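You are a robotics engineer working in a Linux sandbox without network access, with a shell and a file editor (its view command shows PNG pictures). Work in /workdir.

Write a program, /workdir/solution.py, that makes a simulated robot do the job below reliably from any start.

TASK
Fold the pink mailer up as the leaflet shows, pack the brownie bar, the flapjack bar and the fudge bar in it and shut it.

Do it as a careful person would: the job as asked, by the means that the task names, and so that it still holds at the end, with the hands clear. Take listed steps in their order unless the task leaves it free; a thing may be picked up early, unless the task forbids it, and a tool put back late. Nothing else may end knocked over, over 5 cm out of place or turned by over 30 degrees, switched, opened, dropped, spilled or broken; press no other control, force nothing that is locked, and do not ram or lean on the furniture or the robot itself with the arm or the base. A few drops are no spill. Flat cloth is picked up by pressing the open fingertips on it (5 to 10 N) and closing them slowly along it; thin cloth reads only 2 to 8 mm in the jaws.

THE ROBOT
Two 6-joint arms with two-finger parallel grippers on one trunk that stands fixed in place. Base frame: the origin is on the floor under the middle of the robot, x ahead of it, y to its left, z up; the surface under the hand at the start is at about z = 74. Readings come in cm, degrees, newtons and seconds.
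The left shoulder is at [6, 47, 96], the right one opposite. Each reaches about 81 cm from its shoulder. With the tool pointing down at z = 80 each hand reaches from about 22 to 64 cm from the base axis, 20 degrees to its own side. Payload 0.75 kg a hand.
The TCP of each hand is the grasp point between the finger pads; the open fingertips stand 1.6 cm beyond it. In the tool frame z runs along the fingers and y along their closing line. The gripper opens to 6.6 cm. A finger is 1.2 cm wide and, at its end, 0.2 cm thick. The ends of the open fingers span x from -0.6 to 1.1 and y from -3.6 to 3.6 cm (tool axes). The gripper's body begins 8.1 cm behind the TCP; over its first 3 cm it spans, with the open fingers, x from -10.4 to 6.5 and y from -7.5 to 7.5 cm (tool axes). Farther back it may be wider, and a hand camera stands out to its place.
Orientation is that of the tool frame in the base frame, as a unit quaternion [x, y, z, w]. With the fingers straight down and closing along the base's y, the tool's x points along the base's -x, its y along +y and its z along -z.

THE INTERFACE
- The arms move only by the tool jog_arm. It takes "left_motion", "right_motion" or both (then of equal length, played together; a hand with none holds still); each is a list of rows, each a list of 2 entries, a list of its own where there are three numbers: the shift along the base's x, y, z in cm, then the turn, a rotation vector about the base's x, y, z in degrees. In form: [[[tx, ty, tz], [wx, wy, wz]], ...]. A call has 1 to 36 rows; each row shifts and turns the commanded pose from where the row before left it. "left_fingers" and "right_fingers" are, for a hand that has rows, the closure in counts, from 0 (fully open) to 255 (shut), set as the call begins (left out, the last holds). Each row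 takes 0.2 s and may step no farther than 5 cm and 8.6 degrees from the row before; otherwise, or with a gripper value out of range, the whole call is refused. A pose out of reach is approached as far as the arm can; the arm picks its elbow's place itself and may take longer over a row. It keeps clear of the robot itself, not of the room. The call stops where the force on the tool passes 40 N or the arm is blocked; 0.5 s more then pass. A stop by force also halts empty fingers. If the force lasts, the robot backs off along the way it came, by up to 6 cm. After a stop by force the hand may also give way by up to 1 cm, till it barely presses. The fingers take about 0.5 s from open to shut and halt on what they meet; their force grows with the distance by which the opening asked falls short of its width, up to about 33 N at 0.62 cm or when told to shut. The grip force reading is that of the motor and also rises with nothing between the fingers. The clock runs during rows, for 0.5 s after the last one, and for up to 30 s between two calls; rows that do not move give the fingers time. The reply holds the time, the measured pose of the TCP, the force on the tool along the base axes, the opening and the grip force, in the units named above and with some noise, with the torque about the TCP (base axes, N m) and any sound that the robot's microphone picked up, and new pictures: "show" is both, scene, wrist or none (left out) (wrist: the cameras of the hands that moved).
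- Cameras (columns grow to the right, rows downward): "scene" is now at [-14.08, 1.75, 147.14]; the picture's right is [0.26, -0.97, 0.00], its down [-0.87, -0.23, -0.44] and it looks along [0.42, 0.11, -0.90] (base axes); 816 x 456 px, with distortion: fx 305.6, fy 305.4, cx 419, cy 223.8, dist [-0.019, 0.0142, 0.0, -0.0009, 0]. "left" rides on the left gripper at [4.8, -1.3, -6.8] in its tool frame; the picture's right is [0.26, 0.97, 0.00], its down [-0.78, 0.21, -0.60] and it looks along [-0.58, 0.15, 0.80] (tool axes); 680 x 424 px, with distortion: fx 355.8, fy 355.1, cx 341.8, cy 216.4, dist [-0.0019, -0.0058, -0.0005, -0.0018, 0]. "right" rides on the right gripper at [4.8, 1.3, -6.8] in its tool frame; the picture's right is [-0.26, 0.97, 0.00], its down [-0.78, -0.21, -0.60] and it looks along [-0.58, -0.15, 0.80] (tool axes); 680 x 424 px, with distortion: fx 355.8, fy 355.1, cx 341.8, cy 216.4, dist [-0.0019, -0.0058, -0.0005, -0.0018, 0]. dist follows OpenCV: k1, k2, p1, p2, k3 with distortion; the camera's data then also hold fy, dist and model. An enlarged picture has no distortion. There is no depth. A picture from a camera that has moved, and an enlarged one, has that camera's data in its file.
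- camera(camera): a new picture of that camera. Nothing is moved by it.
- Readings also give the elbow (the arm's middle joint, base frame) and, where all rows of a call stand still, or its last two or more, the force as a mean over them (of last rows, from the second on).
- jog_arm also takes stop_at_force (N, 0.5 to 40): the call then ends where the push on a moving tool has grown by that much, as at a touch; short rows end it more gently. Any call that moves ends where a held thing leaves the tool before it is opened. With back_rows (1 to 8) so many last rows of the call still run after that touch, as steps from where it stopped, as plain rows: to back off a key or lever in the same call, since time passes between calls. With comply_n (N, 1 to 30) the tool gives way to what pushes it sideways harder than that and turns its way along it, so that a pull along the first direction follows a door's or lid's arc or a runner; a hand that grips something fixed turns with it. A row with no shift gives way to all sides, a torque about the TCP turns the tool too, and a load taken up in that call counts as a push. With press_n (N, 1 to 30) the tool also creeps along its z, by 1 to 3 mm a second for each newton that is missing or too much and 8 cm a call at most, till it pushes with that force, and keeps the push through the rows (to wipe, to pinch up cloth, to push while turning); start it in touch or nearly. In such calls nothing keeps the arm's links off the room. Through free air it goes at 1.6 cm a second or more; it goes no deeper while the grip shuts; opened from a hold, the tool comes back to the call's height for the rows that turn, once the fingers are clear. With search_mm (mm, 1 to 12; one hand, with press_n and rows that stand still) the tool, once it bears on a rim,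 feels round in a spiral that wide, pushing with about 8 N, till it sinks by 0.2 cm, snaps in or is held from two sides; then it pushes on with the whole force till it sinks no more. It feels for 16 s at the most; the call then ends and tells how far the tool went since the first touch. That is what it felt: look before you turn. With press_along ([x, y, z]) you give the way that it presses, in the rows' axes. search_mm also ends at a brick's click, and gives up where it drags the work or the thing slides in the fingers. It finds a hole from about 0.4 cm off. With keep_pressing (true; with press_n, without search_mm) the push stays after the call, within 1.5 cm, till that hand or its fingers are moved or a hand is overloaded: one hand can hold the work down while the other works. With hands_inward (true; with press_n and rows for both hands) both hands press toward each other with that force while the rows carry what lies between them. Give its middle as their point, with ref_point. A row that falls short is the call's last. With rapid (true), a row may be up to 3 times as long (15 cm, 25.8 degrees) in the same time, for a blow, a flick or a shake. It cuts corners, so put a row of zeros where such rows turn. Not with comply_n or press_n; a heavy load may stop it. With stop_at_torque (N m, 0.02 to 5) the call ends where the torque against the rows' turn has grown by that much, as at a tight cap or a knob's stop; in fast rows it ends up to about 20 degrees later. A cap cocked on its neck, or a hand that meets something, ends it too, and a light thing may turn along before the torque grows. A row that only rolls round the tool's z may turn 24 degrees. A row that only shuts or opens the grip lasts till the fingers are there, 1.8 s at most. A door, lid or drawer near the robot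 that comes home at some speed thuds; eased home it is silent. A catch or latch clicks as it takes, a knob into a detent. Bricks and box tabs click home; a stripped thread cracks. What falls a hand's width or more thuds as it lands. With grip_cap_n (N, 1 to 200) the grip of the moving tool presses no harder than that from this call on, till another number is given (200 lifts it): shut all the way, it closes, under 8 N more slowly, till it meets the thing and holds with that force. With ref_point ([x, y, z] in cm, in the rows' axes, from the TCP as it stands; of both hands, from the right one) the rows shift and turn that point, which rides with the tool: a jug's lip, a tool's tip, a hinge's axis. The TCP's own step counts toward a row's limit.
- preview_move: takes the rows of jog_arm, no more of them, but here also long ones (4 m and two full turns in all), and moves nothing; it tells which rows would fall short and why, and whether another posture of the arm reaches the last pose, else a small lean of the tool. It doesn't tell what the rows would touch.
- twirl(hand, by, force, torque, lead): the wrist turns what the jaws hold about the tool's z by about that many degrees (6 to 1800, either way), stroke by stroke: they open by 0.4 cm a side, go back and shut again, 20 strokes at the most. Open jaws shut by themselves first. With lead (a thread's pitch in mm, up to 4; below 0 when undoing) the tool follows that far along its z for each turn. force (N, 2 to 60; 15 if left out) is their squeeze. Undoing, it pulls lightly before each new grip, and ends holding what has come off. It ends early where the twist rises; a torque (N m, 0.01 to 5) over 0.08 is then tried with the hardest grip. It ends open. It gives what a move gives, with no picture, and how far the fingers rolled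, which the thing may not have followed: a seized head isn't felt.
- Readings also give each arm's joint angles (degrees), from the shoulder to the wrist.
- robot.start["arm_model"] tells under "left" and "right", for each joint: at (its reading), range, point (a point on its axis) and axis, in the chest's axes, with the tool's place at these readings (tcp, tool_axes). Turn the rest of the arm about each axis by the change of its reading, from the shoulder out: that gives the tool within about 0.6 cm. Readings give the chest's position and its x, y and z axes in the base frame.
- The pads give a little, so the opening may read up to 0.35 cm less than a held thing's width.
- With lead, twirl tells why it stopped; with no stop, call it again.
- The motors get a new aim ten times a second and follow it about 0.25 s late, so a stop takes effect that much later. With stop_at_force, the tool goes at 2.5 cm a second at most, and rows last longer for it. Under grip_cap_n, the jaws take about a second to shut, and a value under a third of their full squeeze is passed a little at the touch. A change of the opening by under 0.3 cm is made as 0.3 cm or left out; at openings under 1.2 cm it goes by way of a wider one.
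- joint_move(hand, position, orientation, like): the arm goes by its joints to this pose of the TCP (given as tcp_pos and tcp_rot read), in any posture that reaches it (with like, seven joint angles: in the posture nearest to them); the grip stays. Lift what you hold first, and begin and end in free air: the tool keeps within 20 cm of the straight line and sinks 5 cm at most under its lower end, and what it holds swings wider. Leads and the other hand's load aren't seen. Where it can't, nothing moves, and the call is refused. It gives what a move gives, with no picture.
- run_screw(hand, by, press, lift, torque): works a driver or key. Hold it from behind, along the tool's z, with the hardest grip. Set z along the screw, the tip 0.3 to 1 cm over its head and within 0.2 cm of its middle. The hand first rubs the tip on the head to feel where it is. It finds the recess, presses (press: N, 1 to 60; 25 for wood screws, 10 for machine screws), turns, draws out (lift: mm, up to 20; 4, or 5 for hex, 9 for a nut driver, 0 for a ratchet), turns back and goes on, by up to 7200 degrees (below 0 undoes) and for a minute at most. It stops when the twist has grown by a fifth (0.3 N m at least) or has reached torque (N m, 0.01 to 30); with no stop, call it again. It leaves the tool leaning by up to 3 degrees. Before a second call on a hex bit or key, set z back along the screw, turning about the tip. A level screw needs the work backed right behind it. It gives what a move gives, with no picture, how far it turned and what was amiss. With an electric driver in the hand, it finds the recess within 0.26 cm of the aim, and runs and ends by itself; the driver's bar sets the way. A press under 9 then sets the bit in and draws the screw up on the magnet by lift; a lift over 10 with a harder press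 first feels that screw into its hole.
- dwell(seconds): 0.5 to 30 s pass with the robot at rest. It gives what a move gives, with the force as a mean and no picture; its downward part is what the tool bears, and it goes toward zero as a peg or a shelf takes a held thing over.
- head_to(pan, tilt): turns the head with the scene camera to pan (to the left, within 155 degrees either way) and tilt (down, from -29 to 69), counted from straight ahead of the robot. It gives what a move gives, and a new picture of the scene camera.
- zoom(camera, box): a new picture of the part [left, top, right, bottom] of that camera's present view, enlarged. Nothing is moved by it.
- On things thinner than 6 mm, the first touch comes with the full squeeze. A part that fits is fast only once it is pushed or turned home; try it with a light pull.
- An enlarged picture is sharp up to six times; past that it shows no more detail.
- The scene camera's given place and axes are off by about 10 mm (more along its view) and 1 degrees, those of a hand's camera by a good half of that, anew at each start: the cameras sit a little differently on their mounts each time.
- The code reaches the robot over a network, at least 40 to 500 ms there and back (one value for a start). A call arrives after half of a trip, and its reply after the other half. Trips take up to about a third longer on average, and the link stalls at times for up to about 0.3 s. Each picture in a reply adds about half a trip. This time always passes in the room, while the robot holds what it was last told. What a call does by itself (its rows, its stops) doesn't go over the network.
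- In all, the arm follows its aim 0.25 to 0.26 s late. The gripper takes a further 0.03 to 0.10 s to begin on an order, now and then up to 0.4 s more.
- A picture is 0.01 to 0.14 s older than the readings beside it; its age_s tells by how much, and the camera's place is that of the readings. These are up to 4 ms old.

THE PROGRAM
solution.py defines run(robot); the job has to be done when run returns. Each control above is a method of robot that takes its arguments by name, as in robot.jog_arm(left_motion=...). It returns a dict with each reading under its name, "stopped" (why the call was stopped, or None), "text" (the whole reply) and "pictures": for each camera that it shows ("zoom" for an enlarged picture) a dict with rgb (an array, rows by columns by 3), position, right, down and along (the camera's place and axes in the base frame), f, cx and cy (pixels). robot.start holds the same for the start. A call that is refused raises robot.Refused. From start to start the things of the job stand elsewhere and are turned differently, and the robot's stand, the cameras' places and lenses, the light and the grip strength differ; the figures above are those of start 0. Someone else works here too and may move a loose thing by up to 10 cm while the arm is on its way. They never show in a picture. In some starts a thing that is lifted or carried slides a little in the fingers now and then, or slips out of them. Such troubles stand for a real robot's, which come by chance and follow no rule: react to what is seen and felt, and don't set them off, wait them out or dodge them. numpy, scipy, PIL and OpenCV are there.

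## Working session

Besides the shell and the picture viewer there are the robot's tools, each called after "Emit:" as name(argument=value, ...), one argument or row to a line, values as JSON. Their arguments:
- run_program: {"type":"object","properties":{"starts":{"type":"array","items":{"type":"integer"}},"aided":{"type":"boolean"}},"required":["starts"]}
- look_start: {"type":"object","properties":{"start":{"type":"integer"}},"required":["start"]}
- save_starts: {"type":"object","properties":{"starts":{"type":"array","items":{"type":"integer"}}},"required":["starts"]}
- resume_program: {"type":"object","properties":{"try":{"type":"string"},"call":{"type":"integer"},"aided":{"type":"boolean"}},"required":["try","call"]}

Start 0 reads:
time: 0.0
left_tcp_pos: [37.62, 18.13, 97.25]
left_tcp_rot: [0.002, 1.0, 0.007, -0.008]
left_contact_force: [-0.7, -0.6, 0.0]
left_torque: [0.01, 0.04, -0.03]
left_grip_width: 6.6
left_grip_force: 0.0
left_joint angles: [42.4, 15.7, 0.0, 85.9, 0.1, 79.6, 42.2]
left_elbow: [16.2, 37.7, 123.3]
right_tcp_pos: [30.91, -17.1, 106.48]
right_tcp_rot: [-0.002, 1.0, -0.007, -0.007]
right_contact_force: [0.1, -0.6, -0.8]
right_torque: [0.03, -0.04, 0.0]
right_grip_width: 6.6
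right_grip_force: 0.1
right_joint angles: [50.1, 6.6, 0.0, 80.9, 0.2, 93.7, 49.8]
right_elbow: [12.0, -39.8, 125.11]
chest position: [0.0, 0.01, 96.0]
chest axes: [[1.0, -0.0002, 0.0], [0.0002, 1.0, 0.0], [0.0, 0.0, 1.0]]
head pan, tilt: [14.8, 64.1]
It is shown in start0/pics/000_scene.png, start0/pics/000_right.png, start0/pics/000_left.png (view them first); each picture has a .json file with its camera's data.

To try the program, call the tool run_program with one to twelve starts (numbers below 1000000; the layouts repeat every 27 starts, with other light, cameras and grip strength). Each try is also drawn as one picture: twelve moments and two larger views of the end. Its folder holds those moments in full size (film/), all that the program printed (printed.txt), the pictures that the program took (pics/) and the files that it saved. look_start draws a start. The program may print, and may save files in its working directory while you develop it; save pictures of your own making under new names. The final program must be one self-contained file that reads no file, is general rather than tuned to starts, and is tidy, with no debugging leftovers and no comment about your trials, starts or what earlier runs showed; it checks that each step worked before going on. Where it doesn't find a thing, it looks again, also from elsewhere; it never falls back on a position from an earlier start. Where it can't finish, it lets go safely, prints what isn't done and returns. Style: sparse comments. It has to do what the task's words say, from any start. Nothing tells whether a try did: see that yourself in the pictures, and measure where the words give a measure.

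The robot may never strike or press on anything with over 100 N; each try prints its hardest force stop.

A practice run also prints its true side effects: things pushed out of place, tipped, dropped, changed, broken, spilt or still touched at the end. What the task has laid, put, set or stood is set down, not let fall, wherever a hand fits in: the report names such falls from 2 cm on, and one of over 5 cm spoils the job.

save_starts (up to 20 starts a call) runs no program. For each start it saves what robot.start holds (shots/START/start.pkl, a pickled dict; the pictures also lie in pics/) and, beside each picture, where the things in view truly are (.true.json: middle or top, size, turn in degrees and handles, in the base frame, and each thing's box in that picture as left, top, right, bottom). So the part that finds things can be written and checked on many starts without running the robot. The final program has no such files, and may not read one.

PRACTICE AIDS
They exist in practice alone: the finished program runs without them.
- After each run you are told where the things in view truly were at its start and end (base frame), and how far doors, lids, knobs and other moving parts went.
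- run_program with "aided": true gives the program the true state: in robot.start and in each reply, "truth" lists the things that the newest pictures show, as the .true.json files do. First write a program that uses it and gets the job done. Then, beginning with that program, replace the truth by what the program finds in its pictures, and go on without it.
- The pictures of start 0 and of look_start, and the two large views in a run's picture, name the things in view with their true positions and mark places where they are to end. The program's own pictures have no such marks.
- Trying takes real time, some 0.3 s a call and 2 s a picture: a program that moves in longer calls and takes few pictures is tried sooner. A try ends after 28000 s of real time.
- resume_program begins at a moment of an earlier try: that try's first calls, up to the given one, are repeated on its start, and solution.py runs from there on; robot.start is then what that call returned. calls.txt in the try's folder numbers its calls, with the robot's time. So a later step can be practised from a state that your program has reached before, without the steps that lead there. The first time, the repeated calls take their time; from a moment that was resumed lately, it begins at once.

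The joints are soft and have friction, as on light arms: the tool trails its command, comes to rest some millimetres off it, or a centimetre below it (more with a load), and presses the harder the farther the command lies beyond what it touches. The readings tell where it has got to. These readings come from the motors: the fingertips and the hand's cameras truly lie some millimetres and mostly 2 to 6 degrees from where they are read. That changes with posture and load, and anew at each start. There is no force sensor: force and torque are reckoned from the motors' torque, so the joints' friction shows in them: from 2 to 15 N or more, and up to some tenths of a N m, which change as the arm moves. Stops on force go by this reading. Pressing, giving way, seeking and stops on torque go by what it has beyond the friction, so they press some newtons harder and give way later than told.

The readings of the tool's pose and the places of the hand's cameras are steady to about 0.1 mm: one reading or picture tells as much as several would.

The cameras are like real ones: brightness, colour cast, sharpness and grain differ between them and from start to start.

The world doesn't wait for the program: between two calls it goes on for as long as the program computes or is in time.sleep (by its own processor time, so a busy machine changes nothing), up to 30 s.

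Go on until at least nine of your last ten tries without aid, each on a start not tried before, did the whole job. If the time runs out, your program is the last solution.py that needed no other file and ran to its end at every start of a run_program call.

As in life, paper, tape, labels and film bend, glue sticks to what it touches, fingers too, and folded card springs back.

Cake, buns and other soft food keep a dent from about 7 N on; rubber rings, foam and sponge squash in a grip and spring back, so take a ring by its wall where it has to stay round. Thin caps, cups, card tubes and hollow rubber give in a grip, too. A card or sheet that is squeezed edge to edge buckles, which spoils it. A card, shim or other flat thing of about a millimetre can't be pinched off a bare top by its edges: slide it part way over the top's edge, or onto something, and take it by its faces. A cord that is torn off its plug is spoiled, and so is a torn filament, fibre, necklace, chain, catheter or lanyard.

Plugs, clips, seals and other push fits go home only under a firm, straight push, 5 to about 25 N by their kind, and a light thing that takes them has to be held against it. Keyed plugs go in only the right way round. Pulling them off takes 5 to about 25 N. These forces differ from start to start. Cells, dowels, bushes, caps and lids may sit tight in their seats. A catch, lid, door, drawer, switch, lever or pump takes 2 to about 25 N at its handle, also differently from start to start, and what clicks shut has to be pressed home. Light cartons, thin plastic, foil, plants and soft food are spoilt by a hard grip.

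```bash
cd /workdir; ls -laR . | head -50; cat start0/pics/*.json
```

```text
.:
total 16
drwxr-xr-x  4 agent agent 4096 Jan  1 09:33 .
drwxr-xr-x 22 root  root  4096 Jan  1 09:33 ..
drwxr-xr-x  2 agent agent 4096 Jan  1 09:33 pics
drwxr-xr-x  3 agent agent 4096 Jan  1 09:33 start0

./pics:
total 8
drwxr-xr-x 2 agent agent 4096 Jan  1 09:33 .
drwxr-xr-x 4 agent agent 4096 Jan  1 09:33 ..

./start0:
total 12
drwxr-xr-x 3 agent agent 4096 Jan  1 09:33 .
drwxr-xr-x 4 agent agent 4096 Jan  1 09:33 ..
drwxr-xr-x 2 agent agent 4096 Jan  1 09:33 pics

./start0/pics:
total 1144
drwxr-xr-x 2 agent agent   4096 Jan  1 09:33 .
drwxr-xr-x 3 agent agent   4096 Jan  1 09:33 ..
-rw-r--r-- 1 agent agent    276 Jan  1  1970 000_left.json
-rw-r--r-- 1 agent agent 369019 Jan  1  1970 000_left.png
-rw-r--r-- 1 agent agent    279 Jan  1  1970 000_right.json
-rw-r--r-- 1 agent agent 312514 Jan  1  1970 000_right.png
-rw-r--r-- 1 agent agent    270 Jan  1  1970 000_scene.json
-rw-r--r-- 1 agent agent 462781 Jan  1  1970 000_scene.png
{"position": [32.9, 16.79, 104.13], "right": [-0.2537, 0.9672, 0.0176], "down": [0.7859, 0.1954, 0.5866], "along": [0.5639, 0.1626, -0.8097], "f": 355.8, "cx": 341.8, "cy": 216.4, "fy": 355.1, "dist": [-0.0019, -0.0058, -0.0005, -0.0018, 0], "model": "radial", "age_s": 0.029}{"position": [26.28, -15.91, 113.16], "right": [0.2512, 0.9678, -0.0162], "down": [0.7857, -0.1942, 0.5873], "along": [0.5653, -0.1603, -0.8092], "f": 355.8, "cx": 341.8, "cy": 216.4, "fy": 355.1, "dist": [-0.0019, -0.0058, -0.0005, -0.0018, 0], "model": "radial", "age_s": 0.02}{"position": [-14.08, 1.75, 147.14], "right": [0.2551, -0.9669, 0.0], "down": [-0.8694, -0.2294, -0.4376], "along": [0.4231, 0.1116, -0.8992], "f": 305.6, "cx": 419.0, "cy": 223.8, "fy": 305.4, "dist": [-0.019, 0.0142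, 0.0, -0.0009, 0], "model": "radial", "age_s": 0.03}
```

View /workdir/start0/pics/000_scene.png

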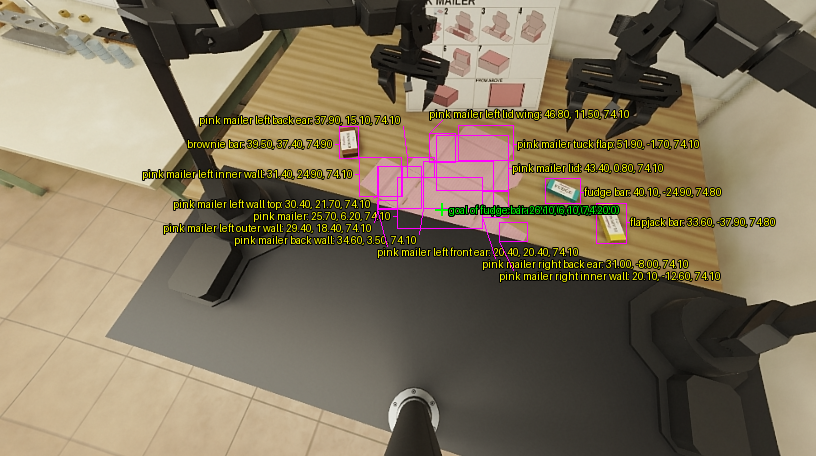

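View /workdir/start0/pics/000_right.png

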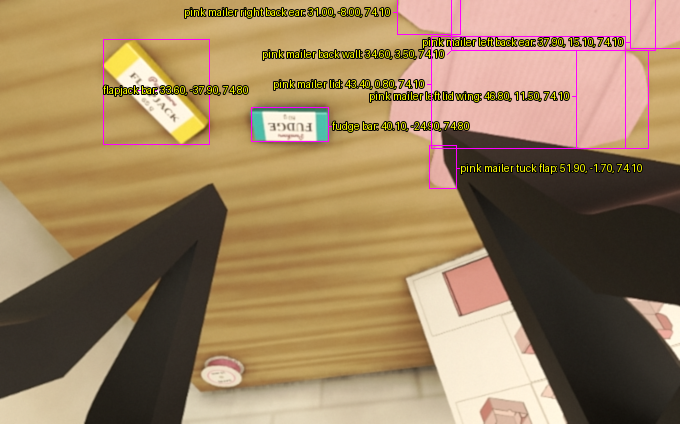

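View /workdir/start0/pics/000_left.png

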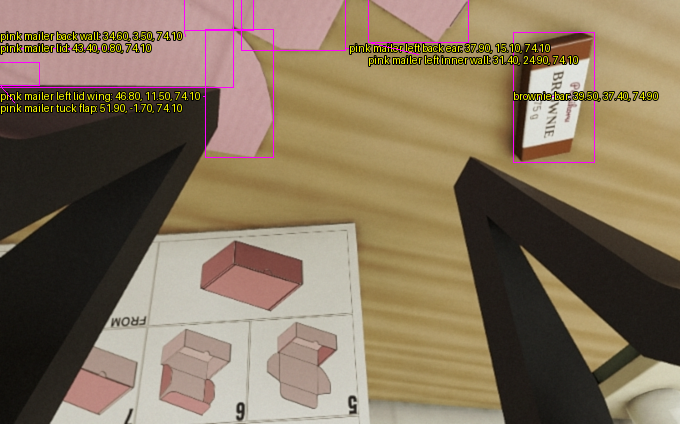

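Emit:
save_starts(
  starts=[0,1,2,3,4,5,6,7,8,9,10,11,12,13,14,15,16,17,18,19],
)

```text
shots/0: start.pkl, pics/000_scene.true.json, pics/000_right.true.json, pics/000_left.true.json
shots/1: start.pkl, pics/000_scene.true.json, pics/000_right.true.json, pics/000_left.true.json
shots/2: start.pkl, pics/000_scene.true.json, pics/000_right.true.json, pics/000_left.true.json
shots/3: start.pkl, pics/000_scene.true.json, pics/000_right.true.json, pics/000_left.true.json
shots/4: start.pkl, pics/000_scene.true.json, pics/000_right.true.json, pics/000_left.true.json
shots/5: start.pkl, pics/000_scene.true.json, pics/000_right.true.json, pics/000_left.true.json
shots/6: start.pkl, pics/000_scene.true.json, pics/000_right.true.json, pics/000_left.true.json
shots/7: start.pkl, pics/000_scene.true.json, pics/000_right.true.json, pics/000_left.true.json
shots/8: start.pkl, pics/000_scene.true.json, pics/000_right.true.json, pics/000_left.true.json
shots/9: start.pkl, pics/000_scene.true.json, pics/000_right.true.json, pics/000_left.true.json
shots/10: start.pkl, pics/000_scene.true.json, pics/000_right.true.json, pics/000_left.true.json
shots/11: start.pkl, pics/000_scene.true.json, pics/000_right.true.json, pics/000_left.true.json
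shots/12: start.pkl, pics/000_scene.true.json, pics/000_right.true.json, pics/000_left.true.json
shots/13: start.pkl, pics/000_scene.true.json, pics/000_right.true.json, pics/000_left.true.json
shots/14: start.pkl, pics/000_scene.true.json, pics/000_right.true.json, pics/000_left.true.json
shots/15: start.pkl, pics/000_scene.true.json, pics/000_right.true.json, pics/000_left.true.json
shots/16: start.pkl, pics/000_scene.true.json, pics/000_right.true.json, pics/000_left.true.json
shots/17: start.pkl, pics/000_scene.true.json, pics/000_right.true.json, pics/000_left.true.json
shots/18: start.pkl, pics/000_scene.true.json, pics/000_right.true.json, pics/000_left.true.json
shots/19: start.pkl, pics/000_scene.true.json, pics/000_right.true.json, pics/000_left.true.json
```

```bash
cd /workdir; ls -R shots | head -40; nproc; free -g; python3 -V; pip list 2>/dev/null
```

```text
shots:
0
1
10
11
12
13
14
15
16
17
18
19
2
3
4
5
6
7
8
9

shots/0:
pics
start.pkl

shots/0/pics:
000_left.json
000_left.png
000_left.true.json
000_right.json
000_right.png
000_right.true.json
000_scene.json
000_scene.png
000_scene.true.json

shots/1:
pics
start.pkl
2
               total        used        free      shared  buff/cache   available
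Mem:               3           0           3           0           0           3
Swap:              0           0           0
Python 3.13.15
```

```bash
cd /workdir; cat shots/0/pics/000_scene.true.json; echo; python3 -c "
import pickle,pprint
s=pickle.load(open('shots/0/start.pkl','rb'))
for k,v in s.items():
    if k=='pictures':
        for c,p in v.items(): print(c,{a:(b if a!='rgb' else b.shape) for a,b in p.items()})
    else: print(k); pprint.pprint(v,width=200)
"; python3 -c "import cv2,scipy,numpy,PIL;print(cv2.__version__,scipy.__version__,numpy.__version__)"; python3 -c "import matplotlib"; python3 -c "import mujoco"; which gcc g++
```

```text
{"time_s": 0.0, "things": [{"name": "pink mailer", "centre": [25.7, 6.2, 74.1], "size": [19.1, 12.2, 0.2], "yaw": -107.0, "tilt": 0, "foot_top_z": [74.0, 74.2], "box": [397, 177, 482, 228]}, {"name": "brownie bar", "centre": [39.5, 37.4, 74.9], "size": [10.0, 4.5, 1.8], "yaw": 27.0, "tilt": 0, "foot_top_z": [74.0, 75.8], "box": [339, 126, 358, 158]}, {"name": "pink mailer inside", "top": [26.1, 6.1, 74.2], "size": [15.2, 9.6], "yaw": -107.0}, {"name": "flapjack bar", "centre": [33.6, -37.9, 74.8], "size": [10.5, 4.0, 1.7], "yaw": 20.0, "tilt": 0, "foot_top_z": [74.0, 75.7], "box": [596, 203, 626, 243]}, {"name": "fudge bar", "centre": [40.1, -24.9, 74.8], "size": [8.5, 3.5, 1.7], "yaw": -104.0, "tilt": 0, "foot_top_z": [74.0, 75.7], "box": [545, 178, 580, 203]}, {"name": "pink mailer left back ear", "centre": [37.9, 15.1, 74.1], "handles": [[38.2, 17.3, 74.1]], "moves": "turns", "axis": [0.96, -0.29, 0.0], "pivot": [37.4, 12.4, 74.1], "now": 0.0, "shut_open": [90.0, 0.0], "box": [407, 157, 434, 177]}, {"name": "pink mailer left wall top", "centre": [30.4, 21.7, 74.1], "moves": "turns", "axis": [0.96, -0.29, 0.0], "pivot":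 [30.3, 21.5, 74.1], "now": 0.0, "shut_open": [90.0, 0.0], "box": [377, 166, 402, 196]}, {"name": "pink mailer left outer wall", "centre": [29.4, 18.4, 74.1], "moves": "turns", "axis": [0.96, -0.29, 0.0], "pivot": [28.5, 15.3, 74.1], "now": 0.0, "shut_open": [90.0, 0.0], "box": [378, 166, 421, 208]}, {"name": "pink mailer left inner wall", "centre": [31.4, 24.9, 74.1], "handles": [[32.0, 27.2, 74.1]], "moves": "turns", "axis": [0.96, -0.29, 0.0], "pivot": [30.4, 21.9, 74.1], "now": 0.0, "shut_open": [90.0, 0.0], "box": [359, 157, 401, 196]}, {"name": "pink mailer left lid wing", "centre": [46.8, 11.5, 74.1], "handles": [[48.7, 13.4, 74.1]], "moves": "turns", "axis": [0.96, -0.29, 0.0], "pivot": [45.9, 9.2, 74.1], "now": 0.0, "shut_open": [90.0, 0.0], "box": [429, 133, 455, 162]}, {"name": "pink mailer back wall", "centre": [34.6, 3.5, 74.1], "moves": "turns", "axis": [-0.29, -0.96, 0.0], "pivot": [31.6, 4.4, 74.1], "now": -0.0, "shut_open": [90.0, 0.0], "box": [423, 161, 493, 208]}, {"name": "pink mailer left front ear", "centre": [20.4, 20.4, 74.1], "handles": [[21.4, 22.3, 74.1]], "moves": "turns", "axis": [0.96, -0.29, 0.0], "pivot": [19.4, 17.8, 74.1], "now": -0.0, "shut_open": [90.0, 0.0], "box": [377, 200, 397, 209]}, {"name": "pink mailer lid", "centre": [43.4, 0.8, 74.1], "moves": "turns", "axis": [-0.29, -0.96, 0.0], "pivot": [37.7, 2.6, 74.1], "now": -0.0, "shut_open": [90.0, 0.0], "box": [436, 135, 508, 190]}, {"name": "pink mailer tuck flap", "centre": [51.9, -1.7, 74.1], "handles": [[53.9, -2.3, 74.1]], "moves": "turns", "axis": [-0.29, -0.96, 0.0], "pivot": [49.1, -0.9, 74.1], "now": -0.0, "shut_open": [90.0, 0.0], "box": [458, 125, 513, 160]}, {"name": "pink mailer right back ear", "centre": [31.0, -8.0, 74.1], "handles": [[30.0, -10.0, 74.1]], "moves": "turns",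 "axis": [-0.96, 0.29, 0.0], "pivot": [32.0, -5.5, 74.1], "now": 0.0, "shut_open": [90.0, 0.0], "box": [482, 191, 508, 217]}, {"name": "pink mailer right inner wall", "centre": [20.1, -12.6, 74.1], "handles": [[19.4, -14.9, 74.1]], "moves": "turns", "axis": [-0.96, 0.29, 0.0], "pivot": [21.0, -9.6, 74.1], "now": 0.0, "shut_open": [90.0, 0.0], "box": [499, 222, 527, 241]}]}
stopped
None
text
('time: 0.0\n'
 'left_tcp_pos: [37.62, 18.13, 97.25]\n'
 'left_tcp_rot: [0.002, 1.0, 0.007, -0.008]\n'
 'left_contact_force: [-0.7, -0.6, 0.0]\n'
 'left_torque: [0.01, 0.04, -0.03]\n'
 'left_grip_width: 6.6\n'
 'left_grip_force: 0.0\n'
 'left_joint angles: [42.4, 15.7, 0.0, 85.9, 0.1, 79.6, 42.2]\n'
 'left_elbow: [16.2, 37.7, 123.3]\n'
 'right_tcp_pos: [30.91, -17.1, 106.48]\n'
 'right_tcp_rot: [-0.002, 1.0, -0.007, -0.007]\n'
 'right_contact_force: [0.1, -0.6, -0.8]\n'
 'right_torque: [0.03, -0.04, 0.0]\n'
 'right_grip_width: 6.6\n'
 'right_grip_force: 0.1\n'
 'right_joint angles: [50.1, 6.6, 0.0, 80.9, 0.2, 93.7, 49.8]\n'
 'right_elbow: [12.0, -39.8, 125.11]\n'
 'chest position: [0.0, 0.01, 96.0]\n'
 'chest axes: [[1.0, -0.0002, 0.0], [0.0002, 1.0, 0.0], [0.0, 0.0, 1.0]]\n'
 'head pan, tilt: [14.8, 64.1]')
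time
0.0
left_tcp_pos
[37.62, 18.13, 97.25]
left_tcp_rot
[0.002, 1.0, 0.007, -0.008]
left_contact_force
[-0.7, -0.6, 0.0]
left_torque
[0.01, 0.04, -0.03]
left_grip_width
6.6
left_grip_force
0.0
left_joint angles
[42.4, 15.7, 0.0, 85.9, 0.1, 79.6, 42.2]
left_elbow
[16.2, 37.7, 123.3]
right_tcp_pos
[30.91, -17.1, 106.48]
right_tcp_rot
[-0.002, 1.0, -0.007, -0.007]
right_contact_force
[0.1, -0.6, -0.8]
right_torque
[0.03, -0.04, 0.0]
right_grip_width
6.6
right_grip_force
0.1
right_joint angles
[50.1, 6.6, 0.0, 80.9, 0.2, 93.7, 49.8]
right_elbow
[12.0, -39.8, 125.11]
chest position
[0.0, 0.01, 96.0]
chest axes
[[1.0, -0.0002, 0.0], [0.0002, 1.0, 0.0], [0.0, 0.0, 1.0]]
head pan, tilt
[14.8, 64.1]
scene {'position': array([-14.08,   1.75, 147.14]), 'right': array([ 0.2551, -0.9669,  0.    ]), 'down': array([-0.8694, -0.2294, -0.4376]), 'along': array([ 0.4231,  0.1116, -0.8992]), 'f': 305.6, 'cx': 419.0, 'cy': 223.8, 'fy': 305.4, 'dist': array([-0.019 ,  0.0142,  0.    , -0.0009,  0.    ]), 'model': 'radial', 'age_s': 0.03, 'rgb': (456, 816, 3)}
right {'position': array([ 26.28, -15.91, 113.16]), 'right': array([ 0.2512,  0.9678, -0.0162]), 'down': array([ 0.7857, -0.1942,  0.5873]), 'along': array([ 0.5653, -0.1603, -0.8092]), 'f': 355.8, 'cx': 341.8, 'cy': 216.4, 'fy': 355.1, 'dist': array([-0.0019, -0.0058, -0.0005, -0.0018,  0.    ]), 'model': 'radial', 'age_s': 0.02, 'rgb': (424, 680, 3)}
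left {'position': array([ 32.9 ,  16.79, 104.13]), 'right': array([-0.2537,  0.9672,  0.0176]), 'down': array([0.7859, 0.1954, 0.5866]), 'along': array([ 0.5639,  0.1626, -0.8097]), 'f': 355.8, 'cx': 341.8, 'cy': 216.4, 'fy': 355.1, 'dist': array([-0.0019, -0.0058, -0.0005, -0.0018,  0.    ]), 'model': 'radial', 'age_s': 0.029, 'rgb': (424, 680, 3)}
arm_model
{'left': {'at': [42.36, 15.66, 0.0, 85.95, 0.07, 79.59, 42.15],
          'axis': [[0.0, 0.0, -1.0], [0.6738, 0.7389, 0.0], [0.0, 0.0, 0.0], [0.6738, 0.7389, 0.0], [-0.7238, 0.66, 0.2013], [0.6736, 0.7391, -0.0012], [0.0163, -0.0133, 0.9998]],
          'point': [[6.0, 47.0, -4.8], [6.0, 47.0, 0.0], [6.0, 47.0, 0.0], [16.22, 37.68, 27.28], [30.7, 24.48, 23.25], [37.94, 17.88, 21.24], [37.76, 18.02, 10.77]],
          'range': [[-175.0, 175.0], [-104.0, 70.0], [0.0, 0.0], [2.0, 178.0], [-175.0, 175.0], [-105.0, 126.0], [-175.0, 175.0]],
          'slides': [False, False, False, False, False, False, False],
          'tcp': [37.62, 18.14, 1.27],
          'tool_axes': [[-0.9999, 0.0025, 0.0156], [0.0027, 0.9999, 0.0132], [-0.0155, 0.0133, -0.9998]]},
 'right': {'at': [50.11, 6.55, 0.0, 80.91, 0.16, 93.68, 49.83],
           'axis': [[0.0, 0.0, 1.0], [-0.7673, 0.6413, 0.0], [0.0, 0.0, 0.0], [-0.7673, 0.6413, 0.0], [0.6406, 0.7666, 0.0442], [-0.7674, 0.6412, 0.0028], [-0.015, -0.0136, -0.9998]],
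           'point': [[6.0, -47.0, -4.81], [6.0, -47.0, 0.0], [6.0, -47.0, 0.0], [11.99, -39.83, 29.12], [24.8, -24.5, 30.01], [31.21, -16.84, 30.45], [31.05, -16.98, 19.98]],
           'range': [[-175.0, 175.0], [-104.0, 70.0], [0.0, 0.0], [2.0, 178.0], [-175.0, 175.0], [-105.0, 126.0], [-175.0, 175.0]],
           'slides': [False, False, False, False, False, False, False],
           'tcp': [30.92, -17.11, 10.48],
           'tool_axes': [[-0.9999, -0.0043, 0.0143], [-0.0045, 0.9999, -0.0135], [-0.0142, -0.0136, -0.9998]]}}
4.12.0 1.16.1 2.3.5Traceback (most recent call last):
  File "<string>", line 1, in <module>
    import matplotlib
ModuleNotFoundError: No module named 'matplotlib'
which: no gcc in (/usr/local/sbin:/usr/local/bin:/usr/sbin:/usr/bin:/sbin:/bin)
which: no g++ in (/usr/local/sbin:/usr/local/bin:/usr/sbin:/usr/bin:/sbin:/bin)
```

View /workdir/shots/0/pics/000_scene.png

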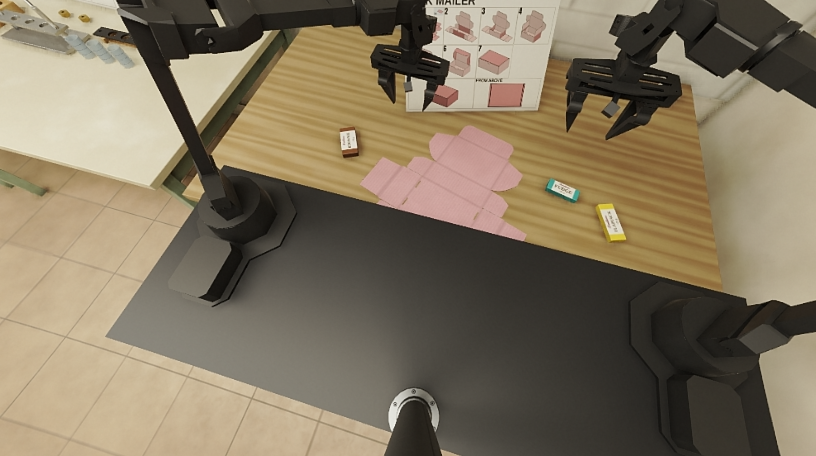

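```bash
cd /workdir; python3 -c "
import json,numpy as np
from PIL import Image
for s in range(20):
    th={}
    for c in ['scene','left','right']:
        for t in json.load(open(f'shots/{s}/pics/000_{c}.true.json'))['things']: th[t['name']]=t
    print(s,[(n[:5],th[n]['centre'][:2],th[n]['size'],th[n]['yaw']) for n in ['pink mailer','brownie bar','flapjack bar','fudge bar'] if n in th], [n for n in th if 'mailer' not in n and 'bar' not in n], th['pink mailer']['centre'][2])
W=Image.new('RGB',(4*500,5*300))
for s in range(20):
    im=Image.open(f'shots/{s}/pics/000_scene.png').crop((160,0,700,324)).resize((500,300))
    W.paste(im,((s%4)*500,(s//4)*300))
W.save('/tmp/m.png')
"
```

```text
0 [('pink ', [25.7, 6.2], [19.1, 12.2, 0.2], -107.0), ('brown', [39.5, 37.4], [10.0, 4.5, 1.8], 27.0), ('flapj', [33.6, -37.9], [10.5, 4.0, 1.7], 20.0), ('fudge', [40.1, -24.9], [8.5, 3.5, 1.7], -104.0)] [] 74.1
1 [('pink ', [34.3, -11.7], [19.1, 12.2, 0.2], -112.0), ('brown', [39.5, 32.1], [10.0, 4.5, 1.8], 153.0), ('flapj', [47.2, -37.2], [10.5, 4.0, 1.7], -130.0), ('fudge', [58.1, -20.1], [8.5, 3.5, 1.7], -29.0)] [] 74.1
2 [('pink ', [29.2, -6.9], [19.1, 12.2, 0.2], -68.0), ('brown', [45.2, 19.4], [10.0, 4.5, 1.8], -161.0), ('flapj', [35.4, -36.8], [10.5, 4.0, 1.7], 104.0), ('fudge', [52.0, -30.3], [8.5, 3.5, 1.7], 87.0)] [] 74.1
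3 [('pink ', [36.8, 16.3], [19.1, 12.2, 0.2], -56.0), ('brown', [31.9, 46.1], [10.0, 4.5, 1.8], 117.0), ('flapj', [50.1, -15.9], [10.5, 4.0, 1.7], 162.0), ('fudge', [43.4, -27.1], [8.5, 3.5, 1.7], -95.0)] [] 74.1
4 [('pink ', [25.2, 0.2], [19.1, 12.2, 0.2], -95.0), ('brown', [33.1, 34.6], [10.0, 4.5, 1.8], 55.0), ('flapj', [35.8, -26.6], [10.5, 4.0, 1.7], 179.0), ('fudge', [47.6, -18.9], [8.5, 3.5, 1.7], 137.0)] [] 74.1
5 [('pink ', [31.8, -8.1], [19.1, 12.2, 0.2], -115.0), ('brown', [26.3, 37.7], [10.0, 4.5, 1.8], 118.0), ('flapj', [29.7, -34.9], [10.5, 4.0, 1.7], 12.0), ('fudge', [46.3, -32.6], [8.5, 3.5, 1.7], 177.0)] [] 74.1
6 [('pink ', [31.2, -0.8], [19.1, 12.2, 0.2], -86.0), ('brown', [56.0, 23.0], [10.0, 4.5, 1.8], -68.0), ('flapj', [53.2, -33.4], [10.5, 4.0, 1.7], 135.0), ('fudge', [59.8, -19.0], [8.5, 3.5, 1.7], -169.0)] [] 74.1
7 [('pink ', [33.8, 2.4], [19.1, 12.2, 0.2], -94.0), ('brown', [50.7, 26.0], [10.0, 4.5, 1.8], 96.0), ('flapj', [54.9, -37.2], [10.5, 4.0, 1.7], 18.0), ('fudge', [46.4, -27.8], [8.5, 3.5, 1.7], 9.0)] [] 74.1
8 [('pink ', [29.8, 2.3], [19.1, 12.2, 0.2], -79.0), ('brown', [38.6, 27.3], [10.0, 4.5, 1.8], 161.0), ('flapj', [41.4, -35.1], [10.5, 4.0, 1.7], 124.0), ('fudge', [54.3, -29.8], [8.5, 3.5, 1.7], 83.0)] [] 74.1
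9 [('pink ', [31.4, 3.8], [19.1, 12.2, 0.2], -75.0), ('brown', [32.2, 31.6], [10.0, 4.5, 1.8], 130.0), ('flapj', [35.5, -30.1], [10.5, 4.0, 1.7], 137.0), ('fudge', [57.6, -27.2], [8.5, 3.5, 1.7], 104.0)] [] 74.1
10 [('pink ', [26.4, -2.3], [19.1, 12.2, 0.2], -127.0), ('brown', [39.7, 29.3], [10.0, 4.5, 1.8], 136.0), ('flapj', [40.9, -33.9], [10.5, 4.0, 1.7], -155.0), ('fudge', [52.1, -22.7], [8.5, 3.5, 1.7], 171.0)] [] 74.1
11 [('pink ', [36.3, -4.7], [19.1, 12.2, 0.2], -111.0), ('brown', [36.4, 24.6], [10.0, 4.5, 1.8], -60.0), ('flapj', [29.1, -39.4], [10.5, 4.0, 1.7], -120.0), ('fudge', [48.6, -40.4], [8.5, 3.5, 1.7], 114.0)] [] 74.1
12 [('pink ', [27.5, 1.3], [19.1, 12.2, 0.2], -93.0), ('brown', [35.1, 45.7], [10.0, 4.5, 1.8], 27.0), ('flapj', [27.0, -39.9], [10.5, 4.0, 1.7], -95.0), ('fudge', [33.5, -23.6], [8.5, 3.5, 1.7], 15.0)] [] 74.1
13 [('pink ', [28.7, -1.1], [19.1, 12.2, 0.2], -70.0), ('brown', [37.5, 31.0], [10.0, 4.5, 1.8], 131.0), ('flapj', [36.9, -34.5], [10.5, 4.0, 1.7], -138.0), ('fudge', [48.4, -26.7], [8.5, 3.5, 1.7], 156.0)] [] 74.1
14 [('pink ', [28.9, 7.9], [19.1, 12.2, 0.2], -65.0), ('brown', [42.4, 36.8], [10.0, 4.5, 1.8], 113.0), ('flapj', [62.9, -17.4], [10.5, 4.0, 1.7], 74.0), ('fudge', [45.5, -16.8], [8.5, 3.5, 1.7], 137.0)] [] 74.1
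15 [('pink ', [32.6, 3.0], [19.1, 12.2, 0.2], -51.0), ('brown', [51.0, 45.6], [10.0, 4.5, 1.8], 58.0), ('flapj', [28.1, -21.7], [10.5, 4.0, 1.7], 17.0), ('fudge', [53.0, -24.1], [8.5, 3.5, 1.7], 138.0)] [] 74.1
16 [('pink ', [32.0, 8.6], [19.1, 12.2, 0.2], -112.0), ('brown', [44.8, 34.6], [10.0, 4.5, 1.8], 21.0), ('flapj', [46.6, -20.8], [10.5, 4.0, 1.7], -102.0), ('fudge', [57.2, -24.1], [8.5, 3.5, 1.7], 69.0)] [] 74.1
17 [('pink ', [27.2, -13.8], [19.1, 12.2, 0.2], -113.0), ('brown', [42.0, 21.6], [10.0, 4.5, 1.8], 102.0), ('flapj', [54.1, -42.4], [10.5, 4.0, 1.7], 173.0), ('fudge', [60.4, -26.1], [8.5, 3.5, 1.7], -35.0)] [] 74.1
18 [('pink ', [31.1, -3.2], [19.1, 12.2, 0.2], -58.0), ('brown', [34.8, 39.9], [10.0, 4.5, 1.8], -109.0), ('flapj', [23.6, -31.4], [10.5, 4.0, 1.7], -111.0), ('fudge', [40.8, -41.4], [8.5, 3.5, 1.7], -129.0)] [] 74.1
19 [('pink ', [30.0, 3.8], [19.1, 12.2, 0.2], -83.0), ('brown', [39.4, 37.9], [10.0, 4.5, 1.8], -100.0), ('flapj', [40.5, -20.6], [10.5, 4.0, 1.7], 111.0), ('fudge', [53.7, -21.9], [8.5, 3.5, 1.7], -69.0)] [] 74.1
```

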